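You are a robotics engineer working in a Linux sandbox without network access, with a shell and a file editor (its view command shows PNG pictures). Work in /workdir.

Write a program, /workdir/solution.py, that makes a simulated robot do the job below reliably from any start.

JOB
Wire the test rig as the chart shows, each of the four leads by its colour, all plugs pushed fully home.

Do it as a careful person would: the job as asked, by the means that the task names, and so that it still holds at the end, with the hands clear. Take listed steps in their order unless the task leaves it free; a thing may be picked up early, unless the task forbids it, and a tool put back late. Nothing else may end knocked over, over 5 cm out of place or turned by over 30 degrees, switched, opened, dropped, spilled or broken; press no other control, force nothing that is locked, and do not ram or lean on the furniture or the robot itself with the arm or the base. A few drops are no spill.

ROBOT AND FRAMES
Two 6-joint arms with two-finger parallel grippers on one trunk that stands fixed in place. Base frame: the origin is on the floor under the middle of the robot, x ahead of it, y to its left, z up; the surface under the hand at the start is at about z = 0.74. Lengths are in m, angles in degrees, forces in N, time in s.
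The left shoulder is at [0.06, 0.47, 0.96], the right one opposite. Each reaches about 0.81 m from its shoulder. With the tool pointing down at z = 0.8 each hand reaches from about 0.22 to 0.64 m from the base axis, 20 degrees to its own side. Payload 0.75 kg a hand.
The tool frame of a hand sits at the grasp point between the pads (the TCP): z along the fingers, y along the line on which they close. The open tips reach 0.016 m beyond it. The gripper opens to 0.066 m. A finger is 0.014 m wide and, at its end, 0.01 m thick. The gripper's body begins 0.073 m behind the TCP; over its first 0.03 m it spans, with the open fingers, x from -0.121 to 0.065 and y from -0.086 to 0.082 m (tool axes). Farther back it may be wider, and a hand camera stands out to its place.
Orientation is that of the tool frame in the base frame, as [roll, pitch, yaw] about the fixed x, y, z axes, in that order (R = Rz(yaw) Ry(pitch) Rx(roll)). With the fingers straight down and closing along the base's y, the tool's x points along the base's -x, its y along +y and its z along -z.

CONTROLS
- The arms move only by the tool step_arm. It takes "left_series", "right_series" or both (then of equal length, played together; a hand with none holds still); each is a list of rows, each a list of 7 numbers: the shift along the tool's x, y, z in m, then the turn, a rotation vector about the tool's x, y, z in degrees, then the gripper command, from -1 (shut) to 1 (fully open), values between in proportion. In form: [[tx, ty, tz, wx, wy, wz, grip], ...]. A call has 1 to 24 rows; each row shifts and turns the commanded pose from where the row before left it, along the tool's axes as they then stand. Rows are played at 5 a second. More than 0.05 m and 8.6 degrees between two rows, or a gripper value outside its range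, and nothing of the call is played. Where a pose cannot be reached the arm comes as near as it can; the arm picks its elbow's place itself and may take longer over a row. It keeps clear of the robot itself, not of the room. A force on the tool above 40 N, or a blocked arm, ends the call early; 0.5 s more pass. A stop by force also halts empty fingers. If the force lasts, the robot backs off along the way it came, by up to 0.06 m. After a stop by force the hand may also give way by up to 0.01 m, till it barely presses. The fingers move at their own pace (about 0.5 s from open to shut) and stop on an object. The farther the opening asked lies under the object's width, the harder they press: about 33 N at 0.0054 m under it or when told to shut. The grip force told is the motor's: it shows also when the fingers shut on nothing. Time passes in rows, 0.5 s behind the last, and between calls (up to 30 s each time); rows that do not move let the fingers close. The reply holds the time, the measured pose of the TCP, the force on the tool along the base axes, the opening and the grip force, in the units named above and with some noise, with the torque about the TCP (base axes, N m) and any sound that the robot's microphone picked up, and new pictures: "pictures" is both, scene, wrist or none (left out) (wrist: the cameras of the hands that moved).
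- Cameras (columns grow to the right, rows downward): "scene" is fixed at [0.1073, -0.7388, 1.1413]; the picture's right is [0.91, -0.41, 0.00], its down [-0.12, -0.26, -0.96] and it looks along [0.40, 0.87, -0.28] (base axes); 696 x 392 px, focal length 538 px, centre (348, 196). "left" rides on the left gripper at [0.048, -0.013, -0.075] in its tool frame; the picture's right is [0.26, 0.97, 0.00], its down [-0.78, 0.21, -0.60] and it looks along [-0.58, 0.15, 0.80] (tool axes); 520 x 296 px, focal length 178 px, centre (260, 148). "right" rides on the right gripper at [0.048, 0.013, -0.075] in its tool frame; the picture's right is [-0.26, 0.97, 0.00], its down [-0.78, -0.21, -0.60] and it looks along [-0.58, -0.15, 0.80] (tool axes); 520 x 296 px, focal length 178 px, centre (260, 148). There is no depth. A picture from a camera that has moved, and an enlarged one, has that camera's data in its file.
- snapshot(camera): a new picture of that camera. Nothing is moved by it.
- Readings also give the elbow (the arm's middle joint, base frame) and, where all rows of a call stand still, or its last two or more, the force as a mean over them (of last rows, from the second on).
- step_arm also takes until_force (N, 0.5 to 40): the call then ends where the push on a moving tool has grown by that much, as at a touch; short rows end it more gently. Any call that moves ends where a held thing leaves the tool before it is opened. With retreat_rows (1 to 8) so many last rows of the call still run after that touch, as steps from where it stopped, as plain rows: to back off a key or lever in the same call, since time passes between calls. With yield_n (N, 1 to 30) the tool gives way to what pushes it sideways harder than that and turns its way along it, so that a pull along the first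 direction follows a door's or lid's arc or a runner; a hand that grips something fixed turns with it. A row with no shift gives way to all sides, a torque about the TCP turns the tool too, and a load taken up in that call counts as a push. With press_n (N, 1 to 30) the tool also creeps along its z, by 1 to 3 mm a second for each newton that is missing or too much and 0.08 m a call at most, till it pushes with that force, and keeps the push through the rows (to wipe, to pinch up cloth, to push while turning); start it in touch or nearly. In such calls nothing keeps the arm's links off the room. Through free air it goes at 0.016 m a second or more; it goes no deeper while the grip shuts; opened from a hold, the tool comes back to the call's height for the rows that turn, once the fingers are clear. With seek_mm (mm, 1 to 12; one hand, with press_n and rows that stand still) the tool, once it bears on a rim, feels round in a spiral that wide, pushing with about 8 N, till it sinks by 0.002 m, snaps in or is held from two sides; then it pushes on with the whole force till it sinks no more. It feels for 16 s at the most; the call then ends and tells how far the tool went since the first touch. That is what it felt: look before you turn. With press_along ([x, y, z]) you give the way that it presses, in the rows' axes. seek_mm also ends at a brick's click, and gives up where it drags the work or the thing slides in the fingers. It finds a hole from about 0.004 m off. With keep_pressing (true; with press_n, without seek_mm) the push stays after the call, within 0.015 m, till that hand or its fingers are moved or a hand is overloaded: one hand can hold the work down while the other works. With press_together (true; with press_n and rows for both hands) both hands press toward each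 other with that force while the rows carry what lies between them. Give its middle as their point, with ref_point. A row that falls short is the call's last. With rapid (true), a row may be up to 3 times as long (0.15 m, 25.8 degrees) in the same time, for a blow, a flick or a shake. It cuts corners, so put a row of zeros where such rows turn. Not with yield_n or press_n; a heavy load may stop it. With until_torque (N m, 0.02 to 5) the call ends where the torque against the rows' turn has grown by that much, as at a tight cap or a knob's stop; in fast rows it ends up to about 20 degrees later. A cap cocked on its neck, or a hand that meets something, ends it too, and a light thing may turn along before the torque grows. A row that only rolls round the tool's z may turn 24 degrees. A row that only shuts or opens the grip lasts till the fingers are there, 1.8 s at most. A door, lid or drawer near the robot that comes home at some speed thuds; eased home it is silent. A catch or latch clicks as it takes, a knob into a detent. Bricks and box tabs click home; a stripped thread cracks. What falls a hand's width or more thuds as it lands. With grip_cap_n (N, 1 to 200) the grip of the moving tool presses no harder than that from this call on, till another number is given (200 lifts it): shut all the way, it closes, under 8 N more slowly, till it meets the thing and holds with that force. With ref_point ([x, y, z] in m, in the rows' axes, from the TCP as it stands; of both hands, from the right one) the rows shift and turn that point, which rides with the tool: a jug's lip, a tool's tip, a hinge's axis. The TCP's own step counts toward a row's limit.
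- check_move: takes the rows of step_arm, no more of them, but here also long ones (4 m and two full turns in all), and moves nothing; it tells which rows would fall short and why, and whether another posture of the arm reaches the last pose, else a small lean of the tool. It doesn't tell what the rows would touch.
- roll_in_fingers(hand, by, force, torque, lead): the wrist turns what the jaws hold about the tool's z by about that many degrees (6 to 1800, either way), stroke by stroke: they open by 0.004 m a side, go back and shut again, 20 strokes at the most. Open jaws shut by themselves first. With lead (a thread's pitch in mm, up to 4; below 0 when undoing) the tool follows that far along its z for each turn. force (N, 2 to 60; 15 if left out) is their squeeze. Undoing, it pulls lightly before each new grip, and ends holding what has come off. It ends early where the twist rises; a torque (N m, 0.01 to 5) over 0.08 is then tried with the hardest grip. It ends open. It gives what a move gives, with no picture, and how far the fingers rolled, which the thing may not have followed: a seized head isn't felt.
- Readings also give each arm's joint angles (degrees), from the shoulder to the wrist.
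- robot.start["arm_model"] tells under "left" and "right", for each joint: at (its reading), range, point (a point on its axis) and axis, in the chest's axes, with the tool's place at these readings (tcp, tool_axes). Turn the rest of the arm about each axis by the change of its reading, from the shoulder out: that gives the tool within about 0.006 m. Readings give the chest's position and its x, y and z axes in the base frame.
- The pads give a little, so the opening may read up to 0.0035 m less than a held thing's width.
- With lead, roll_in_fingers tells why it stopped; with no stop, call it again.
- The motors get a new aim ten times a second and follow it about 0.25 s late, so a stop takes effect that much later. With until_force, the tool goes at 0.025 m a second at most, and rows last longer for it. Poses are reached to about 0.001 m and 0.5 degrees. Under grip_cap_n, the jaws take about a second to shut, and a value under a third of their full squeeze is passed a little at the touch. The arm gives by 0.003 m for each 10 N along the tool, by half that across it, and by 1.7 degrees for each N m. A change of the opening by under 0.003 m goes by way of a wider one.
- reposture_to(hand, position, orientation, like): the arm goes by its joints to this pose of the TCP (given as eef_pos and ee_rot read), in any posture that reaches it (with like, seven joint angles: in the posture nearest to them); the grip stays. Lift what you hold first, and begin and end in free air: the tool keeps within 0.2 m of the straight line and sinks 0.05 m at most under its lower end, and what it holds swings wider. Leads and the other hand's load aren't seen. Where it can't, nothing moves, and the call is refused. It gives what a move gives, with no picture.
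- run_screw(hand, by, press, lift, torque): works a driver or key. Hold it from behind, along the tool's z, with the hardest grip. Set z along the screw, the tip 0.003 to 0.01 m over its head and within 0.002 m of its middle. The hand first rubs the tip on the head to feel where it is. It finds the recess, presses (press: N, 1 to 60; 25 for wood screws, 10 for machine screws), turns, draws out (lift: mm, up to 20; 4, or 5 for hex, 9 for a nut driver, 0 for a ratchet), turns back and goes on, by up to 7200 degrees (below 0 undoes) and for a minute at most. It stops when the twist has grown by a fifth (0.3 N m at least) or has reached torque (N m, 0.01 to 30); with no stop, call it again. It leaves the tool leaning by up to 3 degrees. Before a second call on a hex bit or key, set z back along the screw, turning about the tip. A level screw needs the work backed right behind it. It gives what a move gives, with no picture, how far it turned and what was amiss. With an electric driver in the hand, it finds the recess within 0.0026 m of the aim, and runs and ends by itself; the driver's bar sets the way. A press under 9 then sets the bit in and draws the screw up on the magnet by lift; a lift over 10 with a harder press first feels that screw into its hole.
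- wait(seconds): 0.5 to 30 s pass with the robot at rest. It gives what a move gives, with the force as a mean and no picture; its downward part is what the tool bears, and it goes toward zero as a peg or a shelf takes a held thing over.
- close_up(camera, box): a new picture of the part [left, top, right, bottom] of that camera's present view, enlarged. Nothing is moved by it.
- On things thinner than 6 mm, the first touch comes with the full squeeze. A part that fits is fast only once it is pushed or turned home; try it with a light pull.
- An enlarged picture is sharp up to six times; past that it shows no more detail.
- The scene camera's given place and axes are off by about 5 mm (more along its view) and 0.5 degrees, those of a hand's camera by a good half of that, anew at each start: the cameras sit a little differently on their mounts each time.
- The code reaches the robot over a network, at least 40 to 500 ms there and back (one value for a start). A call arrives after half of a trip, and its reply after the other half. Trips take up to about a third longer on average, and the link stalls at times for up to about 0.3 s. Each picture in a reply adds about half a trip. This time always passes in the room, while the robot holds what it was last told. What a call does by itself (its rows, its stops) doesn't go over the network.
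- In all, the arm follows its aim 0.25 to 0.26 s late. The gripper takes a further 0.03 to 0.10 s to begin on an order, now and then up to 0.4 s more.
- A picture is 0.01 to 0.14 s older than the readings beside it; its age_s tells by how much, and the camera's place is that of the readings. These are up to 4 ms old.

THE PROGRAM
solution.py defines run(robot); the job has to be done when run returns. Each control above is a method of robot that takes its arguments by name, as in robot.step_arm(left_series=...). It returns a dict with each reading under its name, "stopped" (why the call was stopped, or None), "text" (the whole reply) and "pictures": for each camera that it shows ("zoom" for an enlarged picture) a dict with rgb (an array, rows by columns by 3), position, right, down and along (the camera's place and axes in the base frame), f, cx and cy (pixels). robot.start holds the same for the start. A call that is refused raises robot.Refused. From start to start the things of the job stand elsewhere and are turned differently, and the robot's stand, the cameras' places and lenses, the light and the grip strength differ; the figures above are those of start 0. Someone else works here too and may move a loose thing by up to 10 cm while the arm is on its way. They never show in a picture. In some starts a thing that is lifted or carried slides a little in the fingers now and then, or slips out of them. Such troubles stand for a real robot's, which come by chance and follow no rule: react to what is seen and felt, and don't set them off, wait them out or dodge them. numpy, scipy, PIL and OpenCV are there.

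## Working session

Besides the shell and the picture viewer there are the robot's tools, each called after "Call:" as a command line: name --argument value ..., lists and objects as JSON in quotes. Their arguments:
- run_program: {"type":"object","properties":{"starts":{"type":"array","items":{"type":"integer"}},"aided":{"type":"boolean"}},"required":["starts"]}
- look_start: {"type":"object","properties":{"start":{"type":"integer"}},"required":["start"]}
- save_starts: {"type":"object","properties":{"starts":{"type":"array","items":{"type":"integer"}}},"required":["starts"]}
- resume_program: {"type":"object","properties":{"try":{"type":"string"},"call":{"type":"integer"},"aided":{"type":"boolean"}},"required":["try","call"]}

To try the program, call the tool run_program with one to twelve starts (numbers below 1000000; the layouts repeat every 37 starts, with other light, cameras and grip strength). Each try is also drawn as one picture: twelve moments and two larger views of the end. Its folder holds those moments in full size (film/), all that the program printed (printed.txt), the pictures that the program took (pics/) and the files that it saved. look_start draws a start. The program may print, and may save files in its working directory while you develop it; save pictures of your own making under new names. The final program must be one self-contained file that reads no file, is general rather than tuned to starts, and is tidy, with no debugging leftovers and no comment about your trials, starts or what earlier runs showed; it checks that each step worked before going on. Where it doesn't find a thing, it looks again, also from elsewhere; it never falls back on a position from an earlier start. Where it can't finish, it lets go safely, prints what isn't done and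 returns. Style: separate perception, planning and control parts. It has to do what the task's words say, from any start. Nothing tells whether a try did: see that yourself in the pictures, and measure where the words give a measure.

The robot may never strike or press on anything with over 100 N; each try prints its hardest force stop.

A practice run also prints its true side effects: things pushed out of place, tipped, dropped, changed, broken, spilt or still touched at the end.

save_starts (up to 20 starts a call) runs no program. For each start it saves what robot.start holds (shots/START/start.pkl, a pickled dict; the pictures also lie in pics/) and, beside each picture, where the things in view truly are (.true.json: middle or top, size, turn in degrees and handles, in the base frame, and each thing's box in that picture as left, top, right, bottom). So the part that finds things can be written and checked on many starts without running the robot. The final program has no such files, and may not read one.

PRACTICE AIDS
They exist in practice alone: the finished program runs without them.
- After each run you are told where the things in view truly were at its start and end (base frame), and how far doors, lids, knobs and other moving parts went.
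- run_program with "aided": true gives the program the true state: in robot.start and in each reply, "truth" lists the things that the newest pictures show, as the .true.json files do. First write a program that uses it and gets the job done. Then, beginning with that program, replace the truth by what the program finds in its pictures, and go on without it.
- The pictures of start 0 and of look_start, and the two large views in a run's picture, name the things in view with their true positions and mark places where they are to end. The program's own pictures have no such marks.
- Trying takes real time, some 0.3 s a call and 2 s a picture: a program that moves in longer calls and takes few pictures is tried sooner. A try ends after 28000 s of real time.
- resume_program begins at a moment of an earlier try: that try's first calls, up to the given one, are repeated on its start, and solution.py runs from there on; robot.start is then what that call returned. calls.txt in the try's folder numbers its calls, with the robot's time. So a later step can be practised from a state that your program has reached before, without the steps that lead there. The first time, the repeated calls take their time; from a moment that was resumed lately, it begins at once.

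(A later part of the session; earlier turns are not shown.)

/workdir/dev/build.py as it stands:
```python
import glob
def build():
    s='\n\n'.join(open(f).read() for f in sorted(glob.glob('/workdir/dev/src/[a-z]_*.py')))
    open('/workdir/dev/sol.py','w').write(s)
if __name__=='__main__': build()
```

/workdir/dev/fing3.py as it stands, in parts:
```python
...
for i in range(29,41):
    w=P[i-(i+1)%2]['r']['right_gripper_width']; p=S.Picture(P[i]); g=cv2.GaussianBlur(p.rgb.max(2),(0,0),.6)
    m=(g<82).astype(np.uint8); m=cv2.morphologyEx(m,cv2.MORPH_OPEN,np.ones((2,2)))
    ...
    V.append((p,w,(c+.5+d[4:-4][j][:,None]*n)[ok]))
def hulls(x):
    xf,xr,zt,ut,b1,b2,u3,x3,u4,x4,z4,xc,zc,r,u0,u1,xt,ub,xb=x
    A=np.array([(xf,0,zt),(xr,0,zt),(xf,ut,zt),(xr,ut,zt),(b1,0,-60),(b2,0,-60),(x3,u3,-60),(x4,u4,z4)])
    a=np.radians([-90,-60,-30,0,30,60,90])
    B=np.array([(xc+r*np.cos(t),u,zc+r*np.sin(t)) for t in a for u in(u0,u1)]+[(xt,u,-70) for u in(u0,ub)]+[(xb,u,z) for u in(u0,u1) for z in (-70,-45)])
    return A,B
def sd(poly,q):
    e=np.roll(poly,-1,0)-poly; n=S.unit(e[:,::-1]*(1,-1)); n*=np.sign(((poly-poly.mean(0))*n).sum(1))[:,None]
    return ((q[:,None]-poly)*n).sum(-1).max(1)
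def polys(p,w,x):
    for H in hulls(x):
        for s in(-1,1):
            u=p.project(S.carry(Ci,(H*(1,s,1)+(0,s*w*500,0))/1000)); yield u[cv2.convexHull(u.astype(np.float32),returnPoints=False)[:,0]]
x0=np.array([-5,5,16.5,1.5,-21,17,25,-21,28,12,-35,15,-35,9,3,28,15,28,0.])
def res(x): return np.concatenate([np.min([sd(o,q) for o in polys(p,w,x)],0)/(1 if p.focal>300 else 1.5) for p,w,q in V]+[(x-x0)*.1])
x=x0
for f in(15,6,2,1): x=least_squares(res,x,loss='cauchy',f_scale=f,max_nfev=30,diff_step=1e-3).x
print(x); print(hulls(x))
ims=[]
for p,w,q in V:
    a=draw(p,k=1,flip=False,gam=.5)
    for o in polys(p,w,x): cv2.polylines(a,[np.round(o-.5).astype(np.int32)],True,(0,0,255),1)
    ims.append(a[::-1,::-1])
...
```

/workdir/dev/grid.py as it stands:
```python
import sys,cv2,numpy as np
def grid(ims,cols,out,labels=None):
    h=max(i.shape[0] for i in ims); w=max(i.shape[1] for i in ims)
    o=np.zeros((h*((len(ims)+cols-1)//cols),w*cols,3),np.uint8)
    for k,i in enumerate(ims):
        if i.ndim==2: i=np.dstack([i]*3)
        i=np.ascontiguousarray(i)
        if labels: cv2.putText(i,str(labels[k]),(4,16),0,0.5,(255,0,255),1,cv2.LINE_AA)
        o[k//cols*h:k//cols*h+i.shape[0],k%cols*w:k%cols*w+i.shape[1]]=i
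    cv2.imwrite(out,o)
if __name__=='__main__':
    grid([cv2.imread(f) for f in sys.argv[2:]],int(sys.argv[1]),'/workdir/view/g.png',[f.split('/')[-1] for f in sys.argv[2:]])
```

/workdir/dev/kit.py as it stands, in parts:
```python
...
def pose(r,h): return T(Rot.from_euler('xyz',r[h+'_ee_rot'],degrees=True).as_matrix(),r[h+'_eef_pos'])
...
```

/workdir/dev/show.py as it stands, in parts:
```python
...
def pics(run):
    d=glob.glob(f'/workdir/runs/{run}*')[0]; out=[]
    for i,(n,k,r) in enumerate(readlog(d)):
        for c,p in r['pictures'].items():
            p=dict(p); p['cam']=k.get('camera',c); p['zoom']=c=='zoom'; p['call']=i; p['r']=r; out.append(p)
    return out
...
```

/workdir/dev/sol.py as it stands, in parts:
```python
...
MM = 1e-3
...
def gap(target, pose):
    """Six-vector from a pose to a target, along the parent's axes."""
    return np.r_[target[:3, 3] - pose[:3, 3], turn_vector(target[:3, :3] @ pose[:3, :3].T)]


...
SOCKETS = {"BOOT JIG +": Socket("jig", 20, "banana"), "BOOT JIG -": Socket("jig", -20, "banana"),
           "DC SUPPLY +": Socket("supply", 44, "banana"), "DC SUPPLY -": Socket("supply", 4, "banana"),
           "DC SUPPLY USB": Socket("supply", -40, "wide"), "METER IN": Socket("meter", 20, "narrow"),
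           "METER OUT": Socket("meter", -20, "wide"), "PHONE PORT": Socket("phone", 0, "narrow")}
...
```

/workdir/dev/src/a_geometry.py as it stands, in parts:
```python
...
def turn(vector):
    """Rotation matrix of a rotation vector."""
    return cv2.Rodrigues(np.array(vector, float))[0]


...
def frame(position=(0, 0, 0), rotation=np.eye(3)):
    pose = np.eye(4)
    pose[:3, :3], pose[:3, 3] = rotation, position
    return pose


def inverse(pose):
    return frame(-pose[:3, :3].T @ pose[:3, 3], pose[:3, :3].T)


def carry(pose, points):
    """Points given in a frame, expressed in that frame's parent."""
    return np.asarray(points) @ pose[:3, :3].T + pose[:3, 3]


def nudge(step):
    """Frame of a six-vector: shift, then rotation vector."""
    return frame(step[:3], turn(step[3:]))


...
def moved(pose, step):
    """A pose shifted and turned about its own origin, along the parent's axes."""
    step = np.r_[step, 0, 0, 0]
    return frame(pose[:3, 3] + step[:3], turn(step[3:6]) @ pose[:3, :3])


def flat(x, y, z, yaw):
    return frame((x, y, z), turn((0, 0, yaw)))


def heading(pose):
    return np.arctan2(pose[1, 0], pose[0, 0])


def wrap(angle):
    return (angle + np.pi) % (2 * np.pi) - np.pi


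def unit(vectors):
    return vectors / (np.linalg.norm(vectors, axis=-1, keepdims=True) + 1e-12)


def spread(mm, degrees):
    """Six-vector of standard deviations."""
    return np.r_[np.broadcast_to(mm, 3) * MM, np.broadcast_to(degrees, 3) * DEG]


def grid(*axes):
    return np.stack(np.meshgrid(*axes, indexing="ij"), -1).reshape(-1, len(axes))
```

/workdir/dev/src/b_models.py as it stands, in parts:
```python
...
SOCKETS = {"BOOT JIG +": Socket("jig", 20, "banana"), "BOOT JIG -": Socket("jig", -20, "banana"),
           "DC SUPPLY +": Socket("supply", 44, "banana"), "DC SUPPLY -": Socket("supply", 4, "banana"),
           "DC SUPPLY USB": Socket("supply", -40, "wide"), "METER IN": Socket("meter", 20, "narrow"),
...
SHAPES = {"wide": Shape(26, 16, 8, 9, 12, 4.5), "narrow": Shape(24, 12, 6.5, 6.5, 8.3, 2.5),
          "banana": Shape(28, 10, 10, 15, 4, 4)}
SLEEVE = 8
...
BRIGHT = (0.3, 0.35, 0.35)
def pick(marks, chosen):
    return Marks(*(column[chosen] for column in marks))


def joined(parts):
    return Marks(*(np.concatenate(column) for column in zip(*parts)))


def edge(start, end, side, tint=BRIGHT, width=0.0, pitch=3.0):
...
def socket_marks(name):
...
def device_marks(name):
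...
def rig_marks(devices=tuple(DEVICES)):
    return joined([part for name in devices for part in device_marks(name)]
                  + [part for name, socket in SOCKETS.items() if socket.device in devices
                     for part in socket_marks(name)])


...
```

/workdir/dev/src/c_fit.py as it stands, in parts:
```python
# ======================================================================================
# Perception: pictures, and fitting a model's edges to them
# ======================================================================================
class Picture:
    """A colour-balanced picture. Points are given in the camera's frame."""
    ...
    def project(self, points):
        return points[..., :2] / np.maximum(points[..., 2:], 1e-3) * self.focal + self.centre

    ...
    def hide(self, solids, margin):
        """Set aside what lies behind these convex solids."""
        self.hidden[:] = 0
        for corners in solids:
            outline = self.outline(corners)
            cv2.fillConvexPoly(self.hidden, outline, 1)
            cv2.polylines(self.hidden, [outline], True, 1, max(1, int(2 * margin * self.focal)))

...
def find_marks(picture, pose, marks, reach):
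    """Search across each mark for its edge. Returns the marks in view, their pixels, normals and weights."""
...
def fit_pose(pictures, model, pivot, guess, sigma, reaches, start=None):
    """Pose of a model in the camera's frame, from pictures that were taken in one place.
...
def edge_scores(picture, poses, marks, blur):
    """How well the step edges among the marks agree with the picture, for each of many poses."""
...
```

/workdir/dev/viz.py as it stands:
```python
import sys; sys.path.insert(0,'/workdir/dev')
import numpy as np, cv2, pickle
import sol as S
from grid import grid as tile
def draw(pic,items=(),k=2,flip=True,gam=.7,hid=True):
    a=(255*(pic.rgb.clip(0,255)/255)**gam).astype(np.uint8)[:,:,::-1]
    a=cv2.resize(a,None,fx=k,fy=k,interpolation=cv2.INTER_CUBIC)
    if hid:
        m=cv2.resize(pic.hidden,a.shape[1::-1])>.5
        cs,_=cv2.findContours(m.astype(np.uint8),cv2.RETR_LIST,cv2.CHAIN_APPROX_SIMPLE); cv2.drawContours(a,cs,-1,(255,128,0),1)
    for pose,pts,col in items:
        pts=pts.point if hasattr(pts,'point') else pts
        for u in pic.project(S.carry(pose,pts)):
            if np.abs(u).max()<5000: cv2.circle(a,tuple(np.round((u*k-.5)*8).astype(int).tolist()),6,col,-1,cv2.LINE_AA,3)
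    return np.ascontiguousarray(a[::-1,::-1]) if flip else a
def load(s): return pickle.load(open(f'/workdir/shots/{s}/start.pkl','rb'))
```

View /workdir/view/g.png

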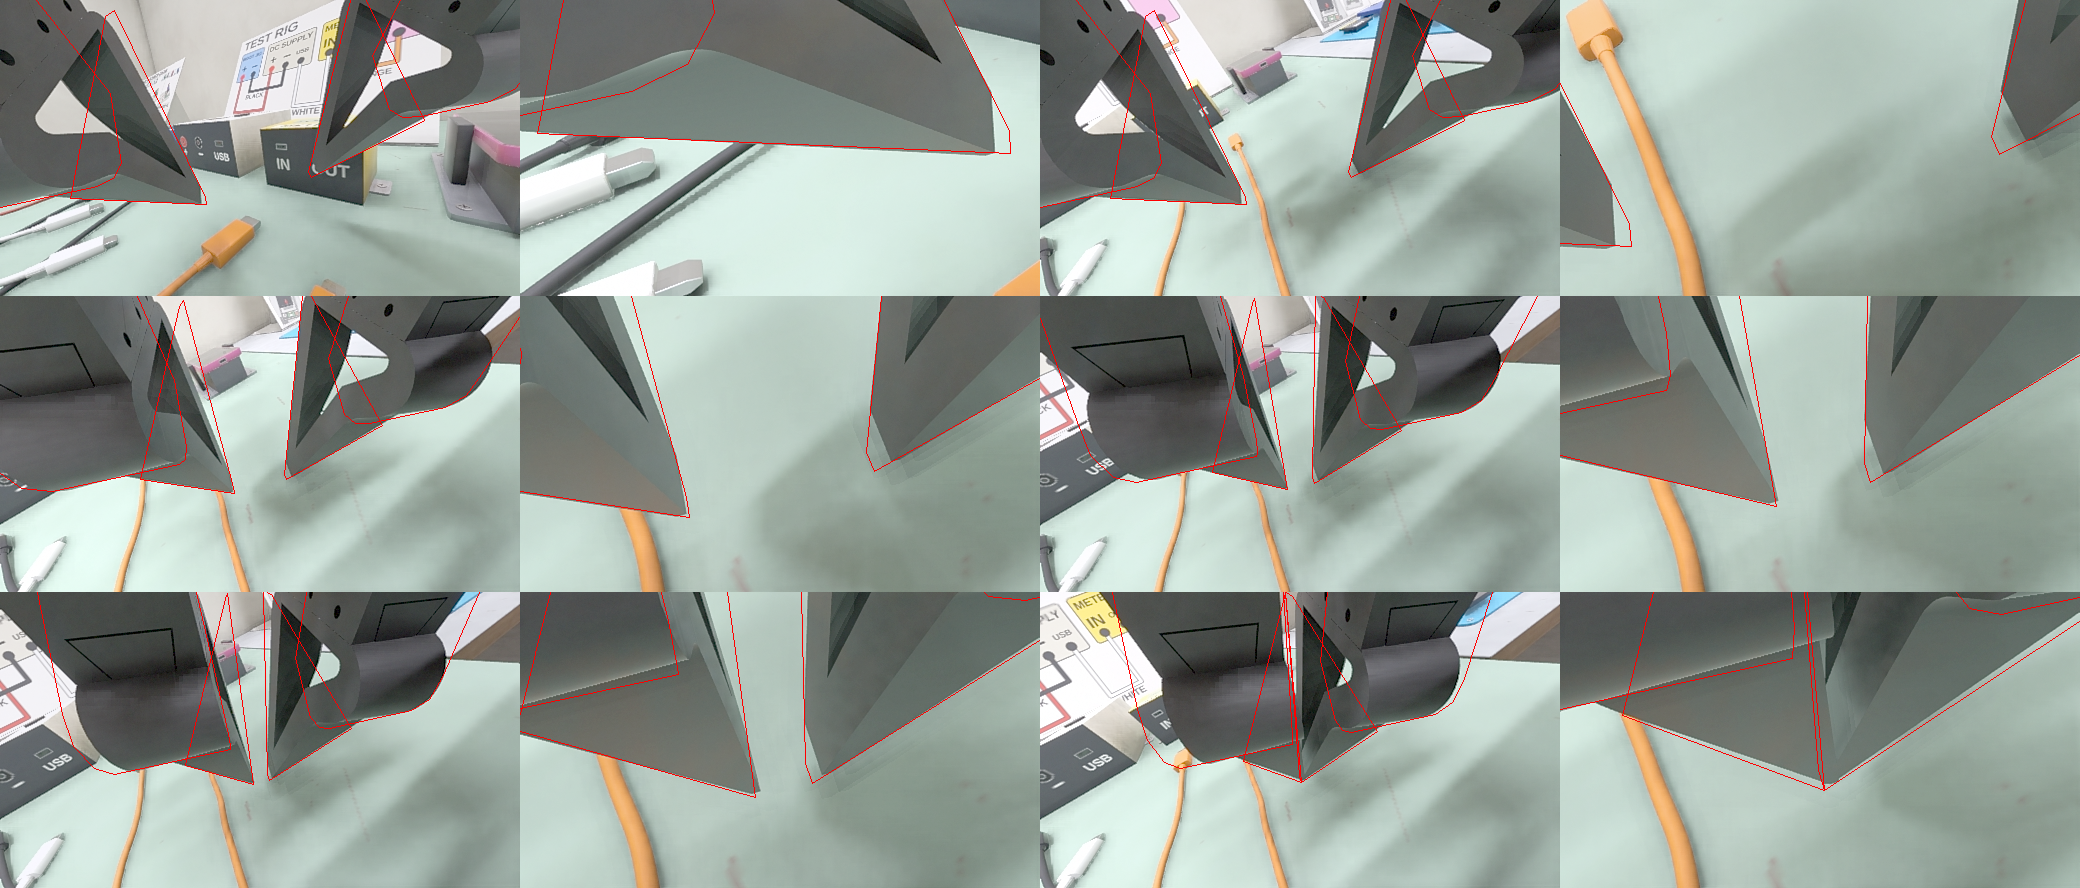

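```bash
cd /workdir; cat > /tmp/e.py <<'E'
s=open('dev/fing3.py').read()
i=s.index('def hulls'); j=s.index('ims=[]')
s=s[:i]+'''
def hulls(x):
    xf,xr,zt,ut,b1,u1,u4,x4,cy,xc,zc,r,u0,u2,xt,ub,ut0,xu=x
    A=np.array([(xf,0,zt),(xr,0,zt),(xf,ut,zt),(xr,ut,zt),(b1,u1,-60),(b1,25,-60),(x4,0,-25),(x4,u4,-25)])
    a=np.radians([-60,-30,0,30,60,90])
    B=np.array([(xc+r*np.cos(t),u,zc+r*np.sin(t)) for t in a for u in(u0,u2)]+[(-10,u,z) for u in(u0,u2) for z in (-65,-35)])
    D=np.array([(xx,u,z) for xx,z,u1_ in ((xt,-70,ub),(xc,zc,u2),(-10,-70,ub),(-10,-45,u2)) for u in (ut0,u1_)])
    return A,B,D
def sd(poly,q):
    e=np.roll(poly,-1,0)-poly; n=S.unit(e[:,::-1]*(1,-1)); n*=np.sign(((poly-poly.mean(0))*n).sum(1))[:,None]
    return ((q[:,None]-poly)*n).sum(-1).max(1)
def polys(p,w,x):
    for H in hulls(x):
        for s in(-1,1):
            u=p.project(S.carry(Ci,(H*(1,s,1)+(0,s*w*500+x[8],0))/1000)); yield u[cv2.convexHull(u.astype(np.float32),returnPoints=False)[:,0]]
x0=np.array([5.4-9.9,5.4,16.5,1.5,-17,0,19,15,0,11,-45,10,6,31,8,30,6,0.])
wt=np.array([.5,.5,.5,.5]+[.1]*14)
def res(x): return np.concatenate([np.min([sd(o,q) for o in polys(p,w,x)],0)/(1 if p.focal>300 else 1.5) for p,w,q in V]+[(x-x0)*wt])
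x=x0
for f in(4,2,1): x=least_squares(res,x,loss='cauchy',f_scale=f,max_nfev=30,diff_step=1e-4).x
print(x)
'''+s[j:]
open('dev/fing3.py','w').write(s)
E
python /tmp/e.py; python dev/fing3.py
```

```text
[ -4.4   6.1  15.5  -0.2 -33.4   8.3  21.7  12.8   0.   13.8 -49.1  10.1   6.9  27.4  21.6  23.4   7.9   0. ]
```

View /workdir/view/g.png

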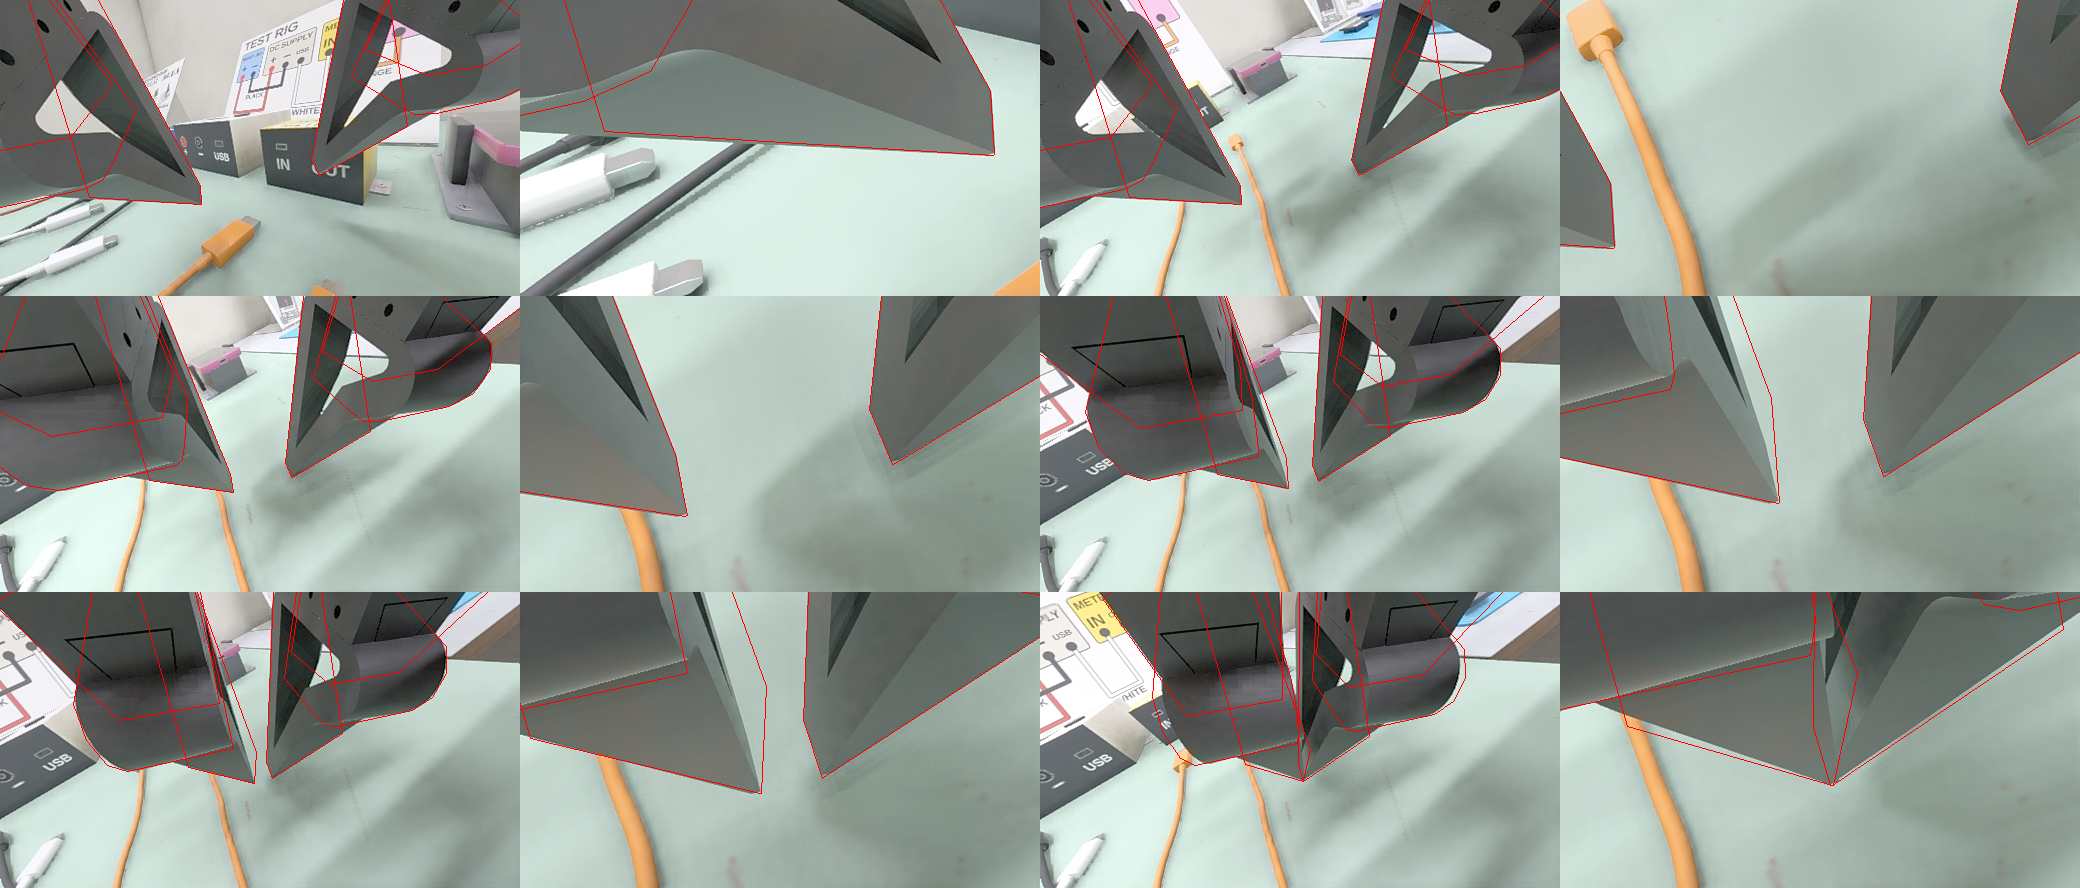

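```bash
cd /workdir/dev/src; cat >> b_models.py <<'E'

# Colour weights that rise from a lead's colour to the mat, its shadows and the dark panels.
TINTS = {"red": (-0.8, 0.8, 0), "orange": (-0.6, 0.1, 0.6), "white": (-1, 1.2, -0.6), "black": (0.1, 0.6, 0.1)}
MAT = np.array([160.0, 195.0, 168.0])


def prism(section, back, front, taper=1.0):
    return np.array([(x, y * k, z * k) for x, k in ((back, 1), (front, taper)) for y, z in section]) * MM


def round_section(width, sides):
    angles = (np.arange(sides) + 0.5) * 2 * np.pi / sides
    return np.c_[np.cos(angles), np.sin(angles)] * width / 2 / np.cos(np.pi / sides)


def box_section(width, height, bevel):
    w, h = width / 2, height / 2
    return [(sy * y, sz * z) for sy in (-1, 1) for sz in (-1, 1) for y, z in ((w, h - bevel), (w - bevel, h))]


def plug_solids(kind):
    """Corners of a plug's body, nose and cable sleeve."""
    shape = SHAPES[kind]
    if kind == "banana":
        body, nose = round_section(shape.width, 8), round_section(shape.nose_width, 8)
    else:
        body = box_section(shape.width, shape.height, 0.4)
        nose = box_section(shape.nose_width, shape.nose_height, 0.3)
    return (prism(body, -shape.length, 0), prism(nose, 0, shape.nose, 0.9),
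            prism(round_section(6, 8), -shape.length, -shape.length - SLEEVE, 0.7))


PLUG_SOLIDS = {kind: plug_solids(kind) for kind in SHAPES}

# A finger as convex solids in the tool's frame, y counted outward from its gripping edge.
FINGER_TIP_Z, FINGER_TIP_X = 16 * MM, 5 * MM
FINGER = [np.array(corners) * MM for corners in (
    [(-4.4, 0, 15.5), (6.1, 0, 15.5), (-33.4, 8.3, -60), (-33.4, 25, -60), (12.8, 4.4, -25), (12.8, 21.7, -25)],
    [(x, y, z) for y in (7, 27.5) for x, z in ((19, -58), (24, -52), (24, -46), (19, -40), (14, -39), (-10, -35),
                                                (-10, -65))],
    [(x, y, z) for x, z, outer in ((22, -70, 23.5), (14, -49, 27.5), (-20, -70, 23.5)) for y in (8, outer)])]


def finger_solids(opening):
    return [(corners + (0, opening / 2, 0)) * (1, side, 1) for corners in FINGER for side in (1, -1)]
E
cat > d_silhouette.py <<'E'
def silhouette_marks(picture, pose, solids, tints, pitch):
    """Marks along the common outline of convex solids; a solid without a tint only covers others."""
    eye = inverse(pose)[:3, 3]
    pixels = [picture.project(carry(pose, corners)).astype(np.float32) for corners in solids]
    orders = [cv2.convexHull(p, returnPoints=False)[:, 0] for p in pixels]
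    parts = []
    for index, (corners, order, tint) in enumerate(zip(solids, orders, tints)):
        if tint is None:
            continue
        ring, sides = corners[order], []
        for start, end in zip(ring, np.roll(ring, -1, 0)):
            side = unit(np.cross(end - start, start - eye))
            side *= np.sign(side @ (start - corners.mean(0)))
            if np.linalg.norm(end - start) > 1.5 * MM:
                sides.append(edge(start / MM, end / MM, side, tint, pitch=pitch))
        marks = joined(sides)
        beside = picture.project(carry(pose, marks.point + 0.4 * MM * marks.side))
        free = np.ones(len(beside), bool)
        for other in set(range(len(solids))) - {index}:
            free &= ~inside(pixels[other][orders[other]], beside)
        parts.append(pick(marks, free))
    return joined(parts)


def inside(polygon, points):
    """Which points lie in a convex polygon."""
    sides, offsets = np.roll(polygon, -1, 0) - polygon, points[:, None] - polygon
    cross = sides[:, 0] * offsets[..., 1] - sides[:, 1] * offsets[..., 0]
    return (cross >= 0).all(1) | (cross <= 0).all(1)


def fit_mount(picture, mount, opening):
    """The camera's place on the gripper, from the outline of the fingertips."""
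    solids = finger_solids(opening)

    def model(picture, pose):
        marks = silhouette_marks(picture, pose, solids[:2], [BRIGHT] * 2, 1.0)
        return pick(marks, marks.point[:, 2] > -15 * MM)

    guess = inverse(mount)
    poses = np.array([guess @ frame(shift) for shift in grid(*[np.arange(-9, 9.1, 1.5) * MM] * 3)])
    start = poses[edge_scores(picture, poses, model(picture, guess), 0.008 * picture.focal).argmax()]
    return fit_pose([picture], model, guess, guess, spread(5, 0.2), (0.025, 0.015, 0.008, 0.004), start)


def plug_model(kind, colour):
    tints = [TINTS[colour], None, TINTS[colour]]
    return lambda picture, pose: silhouette_marks(picture, pose, PLUG_SOLIDS[kind], tints, 1.0)
E
cd /workdir; python dev/build.py; cat > /tmp/a.py <<'E'
import sys,time; sys.path.insert(0,'/workdir/dev')
from viz import *; from kit import pose
np.set_printoptions(precision=1,suppress=True,linewidth=170)
E={'left':[],'right':[]}; M={'left':[],'right':[]}
for s in range(37):
    st=load(s)
    for h in S.HANDS:
        p=S.Picture(st['pictures'][h]); m=S.inverse(pose(st,h))@p.given_pose; M[h].append(m)
        m=m.copy(); m[:3,3]=(.048,-.013 if h=='left' else .013,-.075)
        f=S.fit_mount(p,m,st[h+'_gripper_width']); E[h].append(np.r_[S.gap(m@f.pose,np.eye(4))[:3]*1e3,f.share,p.focal])
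for h in S.HANDS:
    e=np.array(E[h]); print(h,e.mean(0),e.std(0),np.sort(e[:,3]*100)[:5]); g=np.array([S.gap(m,M[h][0]) for m in M[h]]); print(np.mean(M[h],0)[:3,3]*1e3,g.std(0)*[1e3,1e3,1e3,57,57,57]); print(e[:8,:3].ravel())
    print(repr(np.mean(M[h],0)[:3,:3].round(4).tolist()))
E
python /tmp/a.py
```

```text
left [  2.7   0.2  -0.7   0.9 178.4] [2.5 1.7 3.3 0.  0. ] [77.6 82.7 82.7 82.7 86.5]
[ 48.1 -12.9 -75. ] [0.8 0.8 1.  0.1 0.1 0.1]
[ 0.4 -2.1  2.5  3.7  1.   2.8 -1.9 -1.9  1.8 -0.3  2.6  3.4  2.2  3.5  5.4 -1.7  0.2  5.1  4.8  0.  -4.4  4.8 -0.9  0.2]
[[0.2556, -0.7761, -0.5765], [0.9668, 0.2052, 0.1525], [-0.0001, -0.5964, 0.8027]]
right [  2.9   0.6   0.    0.9 178.4] [2.2 1.5 2.5 0.  0. ] [87.8 89.1 89.1 89.7 89.7]
[ 48.3  12.7 -74.7] [0.9 0.9 0.9 0.1 0.1 0.1]
[ 3.8  0.9  0.3  6.   2.5 -2.6  5.3  0.1 -1.7  1.1  0.4  2.9  3.9  4.3  0.8 -0.5  0.8  3.1  1.7 -0.1  0.9  4.2  0.9 -1.6]
[[-0.2556, -0.7758, -0.5768], [0.9668, -0.2051, -0.1526], [0.0001, -0.5967, 0.8025]]
```

```bash
cd /workdir/dev/src; python - <<'E'
s=open('b_models.py').read()
i=s.index('FINGER_TIP_Z'); j=s.index('def finger_solids')
s=s[:i]+'''FINGER = [np.array(corners) * MM for corners in (
    [(-1.6, 0, 15.3), (8.9, 0, 15.3), (-30.6, 8.3, -60), (-30.6, 25, -60), (15.6, 4.4, -25), (15.6, 21.7, -25)],
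    [(x, y, z) for y in (7, 27.5)
     for x, z in ((22, -58), (27, -52), (27, -46), (22, -40), (17, -39), (-7, -35), (-7, -65))],
    [(x, y, z) for x, z, outer in ((25, -70, 23.5), (17, -49, 27.5), (-17, -70, 23.5)) for y in (8, outer)])]


'''+s[j:]
open('b_models.py','w').write(s)
E
cd /workdir; python dev/build.py; cat > /tmp/a.py <<'E'
import sys,time; sys.path.insert(0,'/workdir/dev')
from viz import *; from kit import pose; from show import pics
np.set_printoptions(precision=1,suppress=True,linewidth=190)
ims=[]
for run in('004','005'):
    P=pics(run); st=P[0]['r']; rig=S.flat(.454,.060,.74,0); mount={}
    for h in S.HANDS:
        p=S.Picture(st['pictures'][h]); m=S.inverse(pose(st,h))@p.given_pose; m[:3,3]=(.048,-.013 if h=='left' else .013,-.075)
        mount[h]=S.inverse(S.fit_mount(p,m,st[h+'_gripper_width']).pose)
    for i,d in enumerate(P):
        h=d['cam']
        if h=='scene' or d['zoom']: continue
        r=d['r']; tool=pose(r,h); m=S.inverse(mount[h]); ps=[S.Picture(d)]
        for z in P[i+1:]:
            if not z['zoom']: break
            if z['cam']==h: ps.append(S.Picture(z))
        for p in ps: p.hide([S.carry(m,c) for c in S.finger_solids(r[h+'_gripper_width'])],.015)
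        cam=m@S.inverse(tool); pivot=cam@S.frame(tool[:3,3]); guess=cam@rig
        base=S.inverse(pivot)@guess
        poses=np.array([pivot@S.frame(rotation=S.turn(w))@base for w in S.grid(*[np.arange(-7.5,7.6,1.5)*S.DEG]*3)])
        sc=S.edge_scores(ps[0],poses,S.RIG_MARKS,2.5)
        f=S.fit_pose(ps,lambda *_:S.RIG_MARKS,pivot,guess,S.spread(10,4),(.05,.03,.02,.012,.007,.004),poses[sc.argmax()])
        true=rig@S.inverse(f.pose)@m; e=S.gap(true,tool); R=tool[:3,:3]
        o=[]
        for dv in S.DEVICES:
            mk=S.rig_marks((dv,)); ff=S.fit_pose(ps,lambda *_:mk,f.pose,f.pose,S.spread((5,5,5),.001),(.01,.005,.003)); o.append((S.inverse(f.pose)@ff.pose)[1,3]*1e3)
        print(run,i,h[0],len(ps),'%.2f %.2f'%(sc.max(),f.share),f.count,tool[:3,3]*100,'yp %.0f %.0f'%(np.degrees(S.wrap(S.heading(tool)-np.pi)),np.degrees(np.arccos(-R[2,2]))),e[:3]*1e3,e[3:]/S.DEG,R.T@e[3:]/S.DEG,np.sqrt(np.diag(f.covariance))[3:]/S.DEG,np.array(o))
        if run=='005' and i in(3,7,9,15):
            for p in ps[:2]: ims.append(draw(p,[(f.pose,S.RIG_MARKS,(0,0,255))],k=1))
tile(ims,4,'view/g.png')
E
python /tmp/a.py
```

```text
004 1 r 1 0.50 0.82 308 [ 33.7 -10.9  97.9] yp 0 1 [-3.1  1.9  1.7] [ 1.6 -1.7 -1.3] [-1.6 -1.6  1.3] [0.3 0.4 0.2] [-0.7  0.1  0.9  0.6]
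004 2 l 1 0.55 0.86 392 [ 36.8  19.8 103.2] yp 0 1 [5.3 3.9 6.8] [ 2.7  0.1 -3.1] [-2.7  0.1  3.1] [0.4 0.3 0.1] [-0.   0.7 -1.4 -0. ]
004 3 l 2 0.27 0.89 446 [41.9 21.9 84. ] yp 1 45 [ 4.7 -4.2  4.4] [ 3.1 -2.9 -3.6] [ 0.4 -2.8  4.7] [0.1 0.3 0.1] [0.1 2.1 0.  0. ]
004 5 l 2 0.46 0.89 705 [41.7 25.  84.3] yp -25 40 [ 8.4 -5.   3.2] [ 2.7 -3.4 -3.7] [-0.7 -1.9  5.4] [0.1 0.2 0.1] [ 0.9  0.6 -1.6 -0. ]
004 7 l 2 0.25 0.97 397 [40.6 20.1 85.1] yp 20 40 [ 5.3 -3.2  5.3] [ 3.6 -1.3 -2.9] [-0.5 -2.4  4.1] [0.2 0.3 0.3] [0.1 2.  0.  0. ]
004 9 l 2 0.34 0.85 548 [45.  22.2 88.4] yp -0 10 [0.7 3.1 0.4] [ 2.7 -0.2 -4.2] [-1.9 -0.2  4.6] [0.2 0.1 0.1] [0.1 0.4 0.  0. ]
004 11 l 2 0.37 0.88 639 [41.7  9.6 83.4] yp 0 45 [ 1.8 -5.9  5.5] [ 3.6 -2.7 -2.4] [-0.8 -2.7  4.3] [0.1 0.2 0.1] [-2.   0.2  0.5  0. ]
004 13 l 2 0.57 0.88 783 [41.6 12.2 83.7] yp -25 39 [ 3.4 -3.8  2.8] [ 3.5 -3.  -3.2] [-1.4 -1.3  5.2] [0.1 0.2 0. ] [-0.7  0.5 -2.6 -0.8]
004 15 l 2 0.37 0.95 740 [40.6  7.  85. ] yp 20 40 [ 2.1 -4.5  6. ] [ 3.8 -1.6 -1.9] [-1.1 -2.8  3.5] [0.1 0.2 0.1] [-1.9  0.   0.   0. ]
004 17 l 2 0.55 0.87 777 [44.8  9.3 88.1] yp 0 10 [1.3 0.1 1.9] [ 3.4 -0.8 -3.4] [-2.8 -0.8  3.9] [0.1 0.1 0. ] [-0.4  0.4 -1.6  0. ]
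004 19 l 2 0.55 0.78 696 [40.4 -3.5 83.4] yp -0 45 [ 1.3 -4.   4.9] [ 3.4 -2.1 -1.9] [-1.1 -2.1  3.7] [0.  0.2 0. ] [-4.3 -0.4  0.1 -0.5]
004 21 l 2 0.46 0.94 617 [40.7 -0.7 83.1] yp -26 39 [ 0.7 -3.5  2.4] [ 3.2 -2.4 -3.1] [-1.1 -0.9  4.9] [0.1 0.2 0.1] [ 0.  -0.4 -0.3  0.2]
004 23 r 2 0.36 0.75 345 [ 40.3 -19.   84.9] yp -1 46 [-8.6  1.4 -6.1] [3.  2.4 2.6] [-3.9  2.5  0.3] [0.1 0.3 0.1] [ 0.  -1.3  1.1  0.6]
004 25 r 2 0.26 0.73 243 [ 39.1 -16.3  86.1] yp -26 40 [-8.1  1.9 -5. ] [ 3.6 -1.6  2.2] [-4.4  0.1  0.8] [0.3 0.6 0.4] [0.  0.  1.3 2.8]
004 27 r 2 0.52 0.82 583 [ 39.7 -21.5  85. ] yp 20 39 [-11.1   4.1  -4.1] [2.5 2.5 1.9] [-3.7  1.5  0.6] [0.1 0.3 0.1] [-1.   1.3  1.8 -0.2]
004 29 r 2 0.40 0.70 342 [ 43.3 -19.2  89.4] yp 0 11 [-0.1  0.2 -3.5] [ 2.6 -1.8 -0.2] [-2.5 -1.8  0.6] [0.3 0.2 0.1] [ 0.  -0.2  1.7  1.3]
004 31 r 2 0.50 0.89 647 [40.6 -6.2 83.7] yp -0 45 [-11.3   5.6  -1.5] [2.3 0.4 1.4] [-2.6  0.4  0.6] [0.1 0.2 0.1] [0.  0.3 1.  0.3]
004 33 r 2 0.39 0.92 528 [39.7 -3.2 85.3] yp -25 40 [-7.2  7.5 -1.2] [ 2.3 -1.1  0.7] [-2.4 -0.1  1.1] [0.1 0.2 0.2] [ 0.   0.2  1.1 -1.3]
004 35 r 2 0.58 0.86 679 [40.1 -8.5 83.5] yp 20 39 [-13.4   4.8  -0.5] [2.3 0.6 1.4] [-2.7 -0.2  0.4] [0.1 0.2 0.1] [0.6 0.2 0.6 0.2]
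004 37 r 2 0.50 0.81 645 [43.8 -6.2 88.5] yp -0 11 [-2.9  3.5  1.8] [ 1.9 -1.8 -0.8] [-1.7 -1.8  1.1] [0.2 0.1 0.1] [ 0.   0.1  0.9 -1.4]
005 1 r 1 0.50 0.82 308 [ 33.7 -10.9  97.9] yp 0 1 [-3.1  1.9  1.7] [ 1.6 -1.7 -1.3] [-1.6 -1.6  1.3] [0.3 0.4 0.2] [-0.7  0.1  0.9  0.6]
005 2 l 1 0.55 0.86 392 [ 36.8  19.8 103.2] yp 0 1 [5.3 3.9 6.8] [ 2.7  0.1 -3.1] [-2.7  0.1  3.1] [0.4 0.3 0.1] [-0.   0.7 -1.4 -0. ]
005 3 r 2 0.14 0.63 158 [ 43.  -24.6  84.2] yp -1 46 [-16.6  -0.5 -12.3] [ 4.5 -4.9  5.6] [-7.3 -4.8 -0.8] [0.4 0.8 0.7] [0.  0.  0.7 0.4]
005 5 r 2 0.11 0.73 116 [ 43.2 -22.9  85.2] yp -26 35 [-10.3   5.6  -4.5] [ 2.  -3.6  0.9] [-3.2 -2.4  1.1] [0.6 0.5 0.6] [ 0.   0.   0.  -1.6]
005 7 r 2 0.40 0.70 320 [ 44. -26.  84.] yp 20 34 [-6.5  7.7 -0.8] [3.1 0.1 1.3] [-3.2 -0.9  0.5] [0.2 0.3 0.1] [ 0.  -0.7  2.6 -2.7]
005 9 r 2 0.15 0.73 141 [ 44.8 -24.8  88.8] yp 0 15 [-8.3  0.6 -4.4] [ 2.9 -5.4 -1.1] [-2.4 -5.4  1.7] [1.  0.3 0.4] [0.  0.  1.1 1.6]
005 11 r 2 0.08 0.43 98 [ 43.1 -24.5  82.9] yp -2 55 [-7.4  3.4 -2.2] [-0.4  6.   2.2] [-1.5  6.  -1.5] [0.2 0.5 0.5] [ 0.   0.  -0.   1.2]
005 13 r 2 0.24 1.00 166 [40.2 -8.5 79.9] yp 0 1 [-2.7  1.3  1.3] [ 1.3 -1.5 -1.3] [-1.2 -1.5  1.3] [0.5 0.4 0.6] [0.  0.  0.7 0. ]
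005 15 r 2 0.27 1.00 185 [36.9 -9.1 79.6] yp 0 30 [-11.1   4.6   0.9] [2.6 0.5 0.6] [-2.6  0.5  0.7] [0.1 0.9 0.2] [ 0.  -0.3  0.8  0. ]
005 17 r 2 0.54 0.89 404 [38.9 -9.4 81.1] yp 80 36 [-2.5 -4.7 -0.7] [-1.1 -0.7 -2.1] [1.9 0.9 1.2] [0.1 0.3 0.1] [-1.9 -0.1 -0.6  0. ]
005 19 r 2 0.19 0.79 103 [ 38.9 -14.2  80.1] yp 0 1 [-2.6  0.3  0.6] [ 1.1 -1.8 -0.4] [-1.1 -1.8  0.4] [0.7 0.9 0.7] [ 0.   0.   1.1 -0.5]
005 21 r 2 0.29 0.84 154 [ 35.6 -14.6  79.8] yp 0 29 [-8.1  0.2 -1.2] [3.5 1.2 2.3] [-4.2  1.2 -0.3] [0.4 1.5 0.9] [ 0.  -0.   1.2  2.6]
005 23 r 2 0.58 0.89 360 [ 36.5 -14.9  79.8] yp 44 33 [-5.4  4.8  5.8] [3.  2.7 1.6] [-4.3 -0.1  0.8] [0.1 0.6 0.2] [ 0.   0.2  0.7 -0.6]
005 25 r 2 0.38 0.66 195 [43.9 -7.2 80.3] yp 14 13 [-4.1  1.9  2.2] [ 1.7 -1.4 -1.1] [-1.1 -1.9  1.3] [0.1 0.3 0.1] [-0.5 -0.5  0.5  1.2]
005 27 r 2 0.37 0.90 328 [40.3 -8.6 79.5] yp 13 42 [-13.8   3.4  -3.1] [1.9 1.8 2. ] [-3.   1.3  0.1] [0.  0.4 0. ] [-1.9 -0.3  1.1 -0. ]
005 29 r 2 0.29 0.48 175 [41.  -8.6 79.8] yp 54 44 [ -6.1  -6.6 -10.4] [-1.2  1.8  4.9] [-3.9  1.8 -3.1] [0.2 0.9 0.5] [ 0.   0.  -0.3  0. ]
005 31 r 2 0.26 0.87 112 [ 27.1 -16.3  77. ] yp -20 25 [-8.5  1.4 -3.8] [2.1 1.5 0.5] [-1.5  2.1  0.6] [0.5 1.5 1.6] [ 0.  -0.   0.6  1.8]
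005 33 r 2 0.20 0.81 87 [ 27.  -16.3  77. ] yp -20 25 [-2.3  0.6 -2.2] [1.9 2.5 0.2] [-0.9  2.8  0.9] [0.6 2.1 1.9] [0. 0. 0. 1.]
005 35 r 2 0.24 0.95 178 [ 27.  -16.4  77. ] yp -20 25 [-10.7  -1.6   0.1] [2.5 2.3 1.7] [-2.1  3.2 -0.2] [0.1 1.1 0.6] [0.  0.  0.  1.8]
005 37 r 2 0.24 0.97 184 [ 26.9 -16.4  76.9] yp -20 25 [-10.9  -0.4   0.7] [2.4 2.  1.2] [-1.9  2.7  0.2] [0.1 1.  0.4] [0.  0.6 0.  1.7]
005 39 r 2 0.22 0.99 169 [ 26.9 -16.4  76.9] yp -20 25 [-15.6   1.3   0.7] [2.2 1.6 0.3] [-1.5  2.1  0.8] [0.2 1.  0.8] [0.  0.  0.3 0. ]
```

View /workdir/view/g.png

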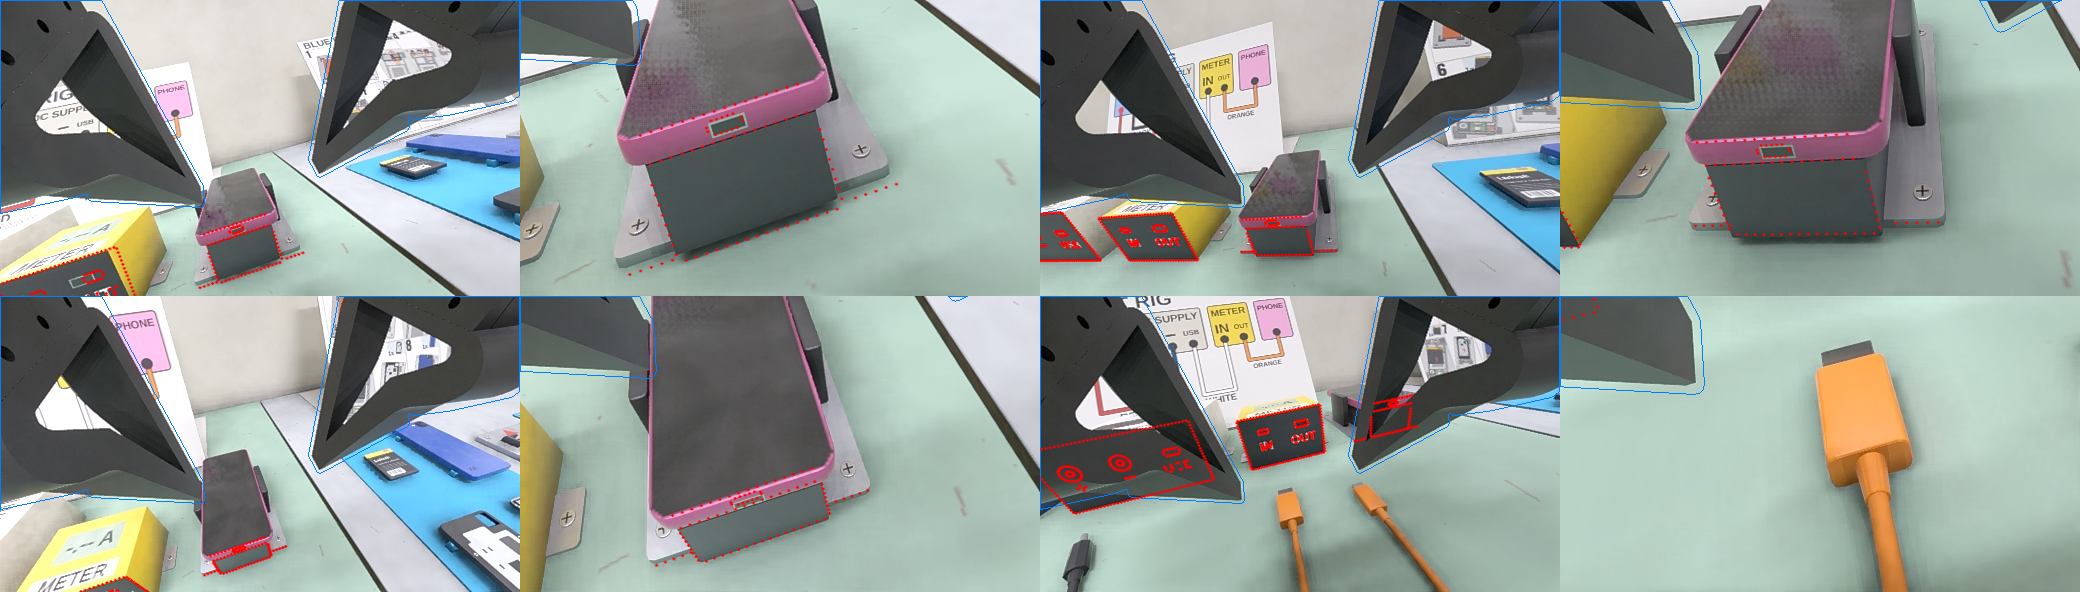

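```bash
cd /workdir; cat > dev/ba3.py <<'E'
import sys,time; sys.path.insert(0,'/workdir/dev')
from viz import *; from kit import pose,joints; from show import pics
np.set_printoptions(precision=2,suppress=True,linewidth=190)
def views(run,rig,skip=()):
    P=pics(run); st=P[0]['r']; mount={}; out=[]
    for h in S.HANDS:
        p=S.Picture(st['pictures'][h]); m=S.inverse(pose(st,h))@p.given_pose; m[:3,3]=(.048,-.013 if h=='left' else .013,-.075)
        mount[h]=S.inverse(S.fit_mount(p,m,st[h+'_gripper_width']).pose)
    for i,d in enumerate(P):
        h=d['cam']
        if h=='scene' or d['zoom'] or i in skip: continue
        r=d['r']; tool=pose(r,h); m=S.inverse(mount[h]); ps=[S.Picture(d)]
        for z in P[i+1:]:
            if not z['zoom']: break
            if z['cam']==h: ps.append(S.Picture(z))
        for p in ps: p.hide([S.carry(m,c) for c in S.finger_solids(r[h+'_gripper_width'])],.015)
        e=np.r_[np.array([-7,3,-1] if h=='right' else [3,-3,4])*1e-3,np.array([2.5,0,1] if h=='right' else [3.2,-2,-3])*S.DEG]
        cam=m@S.inverse(S.moved(tool,e)); pivot=cam@S.frame(tool[:3,3]); guess=cam@rig; base=S.inverse(pivot)@guess
        poses=np.array([pivot@S.frame(rotation=S.turn(w))@base for w in S.grid(*[np.arange(-4,4.1,1)*S.DEG]*3)])
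        sc=S.edge_scores(ps[0],poses,S.RIG_MARKS,2.5)
        f=S.fit_pose(ps,lambda *_:S.RIG_MARKS,pivot,guess,S.spread(6,2),(.05,.04,.03,.02,.012,.007,.004),poses[sc.argmax()])
        out.append(dict(ps=ps,pose=f.pose,share=f.share,h=h,tool=tool,m=m,r=r,id=(run,i),st=st))
    return out
if __name__=='__main__':
    rig=S.flat(.454,.060,.74,0); V=views('004',rig)+views('005',rig,skip=[1,2]+list(range(29,45)))
    parts=[];names=[];dev=[]
    for k,d in enumerate(S.DEVICES):
        for j,p in enumerate(S.device_marks(d)): parts.append([p]); names.append(f'{d}{j}'); dev.append(k)
        for n,s in S.SOCKETS.items():
            if s.device==d: parts.append(S.socket_marks(n)); names.append(n); dev.append(k)
    parts=[S.joined(p) for p in parts]; M=S.joined(parts); gid=np.concatenate([[i]*len(p.point) for i,p in enumerate(parts)])
    x=np.zeros((len(parts),3)); dev=np.array(dev); xd=np.zeros((4,3)); N=3*len(parts)+12
    for it,reach in enumerate([.02,.015,.01,.01,.007,.005,.005,.004,.004]):
        n=N+6*len(V); H=np.zeros((n,n)); g=np.zeros(n)
        Mx=M._replace(point=M.point+x[gid]+xd[dev[gid]],width=M.width+1e-12*(gid+1)*(M.width>0),tint=M.tint+1e-9*gid[:,None])
        look={tuple(p):i for p,i in zip(Mx.point,gid)}
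        for v,w in enumerate(V):
            for p in w['ps']:
                px=max(2,reach*p.focal); mk,tg,nr,wt=S.find_marks(p,w['pose'],Mx,px)
                if not len(tg): continue
                ids=np.array([look[tuple(q)] for q in mk.point]); X=S.carry(w['pose'],mk.point); miss=((tg-p.project(X))*nr).sum(1)
                sl=np.c_[nr,-(nr*X[:,:2]).sum(1)/X[:,2]]*p.focal/X[:,2:]; sm=sl@w['pose'][:3,:3]
                J=np.zeros((len(ids),n)); J[:,N+6*v:N+6*v+6]=np.c_[sl,np.cross(X,sl)]
                for a in range(3): J[np.arange(len(ids)),3*ids+a]=sm[:,a]; J[np.arange(len(ids)),N-12+3*dev[ids]+a]=sm[:,a]
                t=wt/(1+(miss/(.3*px))**2)**2; H+=J.T*t@J; g+=J.T*t@miss
        sg=np.r_[np.array([(1e-3,1e-3,1e-3) if nm[:5]=='phone' else (1e-6,3e-4,3e-4) for nm in names]).ravel(),[3e-3,3e-3,1e-6,1e-6,1e-6,1e-6,3e-3,3e-3,1e-6,3e-3,3e-3,1e-6]]
        for i,nm in enumerate(names):
            if nm.isupper(): sg[3*i+2]=1e-5 if nm=='DC SUPPLY -' else 3e-4; sg[3*i]=1e-6; sg[3*i+1]=2e-5
        H[np.arange(N),np.arange(N)]+=sg**-2; g[:N]-=np.r_[x.ravel(),xd.ravel()]*sg**-2
        H[np.arange(N,n),np.arange(N,n)]+=np.tile([1e5]*3+[3e3]*3,len(V))
        d=np.linalg.solve(H,g); x+=d[:N-12].reshape(-1,3); xd+=d[N-12:N].reshape(-1,3)
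        for v,w in enumerate(V): w['pose']=S.nudge(d[N+6*v:N+6*v+6])@w['pose']
    print(xd*1e3)
    for nm,a in zip(names,x): print(nm,a*1e3,end='; ')
    pickle.dump([{k:v for k,v in w.items() if k not in('ps',)} for w in V],open('dev/ba3.pkl','wb'))
    tile([draw(w['ps'][1],[(w['pose'],Mx,(0,0,255))],k=1) for w in V if w['id'] in [('005',i) for i in (3,5,7,9,11)]+[('004',i) for i in(23,25,27)]],4,'view/g.png')
E
python dev/ba3.py
```

```text
[[ 0.06 -1.85  0.  ]
 [ 0.    0.   -0.  ]
 [-0.03  0.97 -0.  ]
 [-0.3  -1.24  0.  ]]
jig0 [ 0.   -0.    0.03]; jig1 [-0.    0.   -0.03]; jig2 [ 0.  -0.1  0. ]; jig3 [-0.    0.07  0.  ]; BOOT JIG + [-0.    0.    0.05]; BOOT JIG - [-0.   -0.    0.01]; supply0 [ 0.   -0.   -0.06]; supply1 [ 0.   -0.   -0.07]; supply2 [-0.   -0.08  0.  ]; supply3 [-0.    0.11  0.  ]; DC SUPPLY + [-0.    0.01  0.01]; DC SUPPLY - [ 0.   -0.01  0.  ]; DC SUPPLY USB [-0.    0.   -0.15]; meter0 [-0.    0.   -0.05]; meter1 [ 0.  0. -0.]; meter2 [ 0.   -0.09 -0.  ]; meter3 [ 0.    0.16 -0.  ]; METER IN [-0.    0.01 -0.14]; METER OUT [-0.   -0.01 -0.  ]; phone0 [ 1.66 -0.    0.4 ]; phone1 [0.75 0.   0.1 ]; phone2 [-1.29  0.    0.37]; phone3 [-0.99 -0.22 -0.  ]; phone4 [-1.34  0.   -0.45]; phone5 [-0.95  0.24  0.  ]; phone6 [-1.42 -0.   -0.39]; PHONE PORT [ 0.   -0.    0.22]; 
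```

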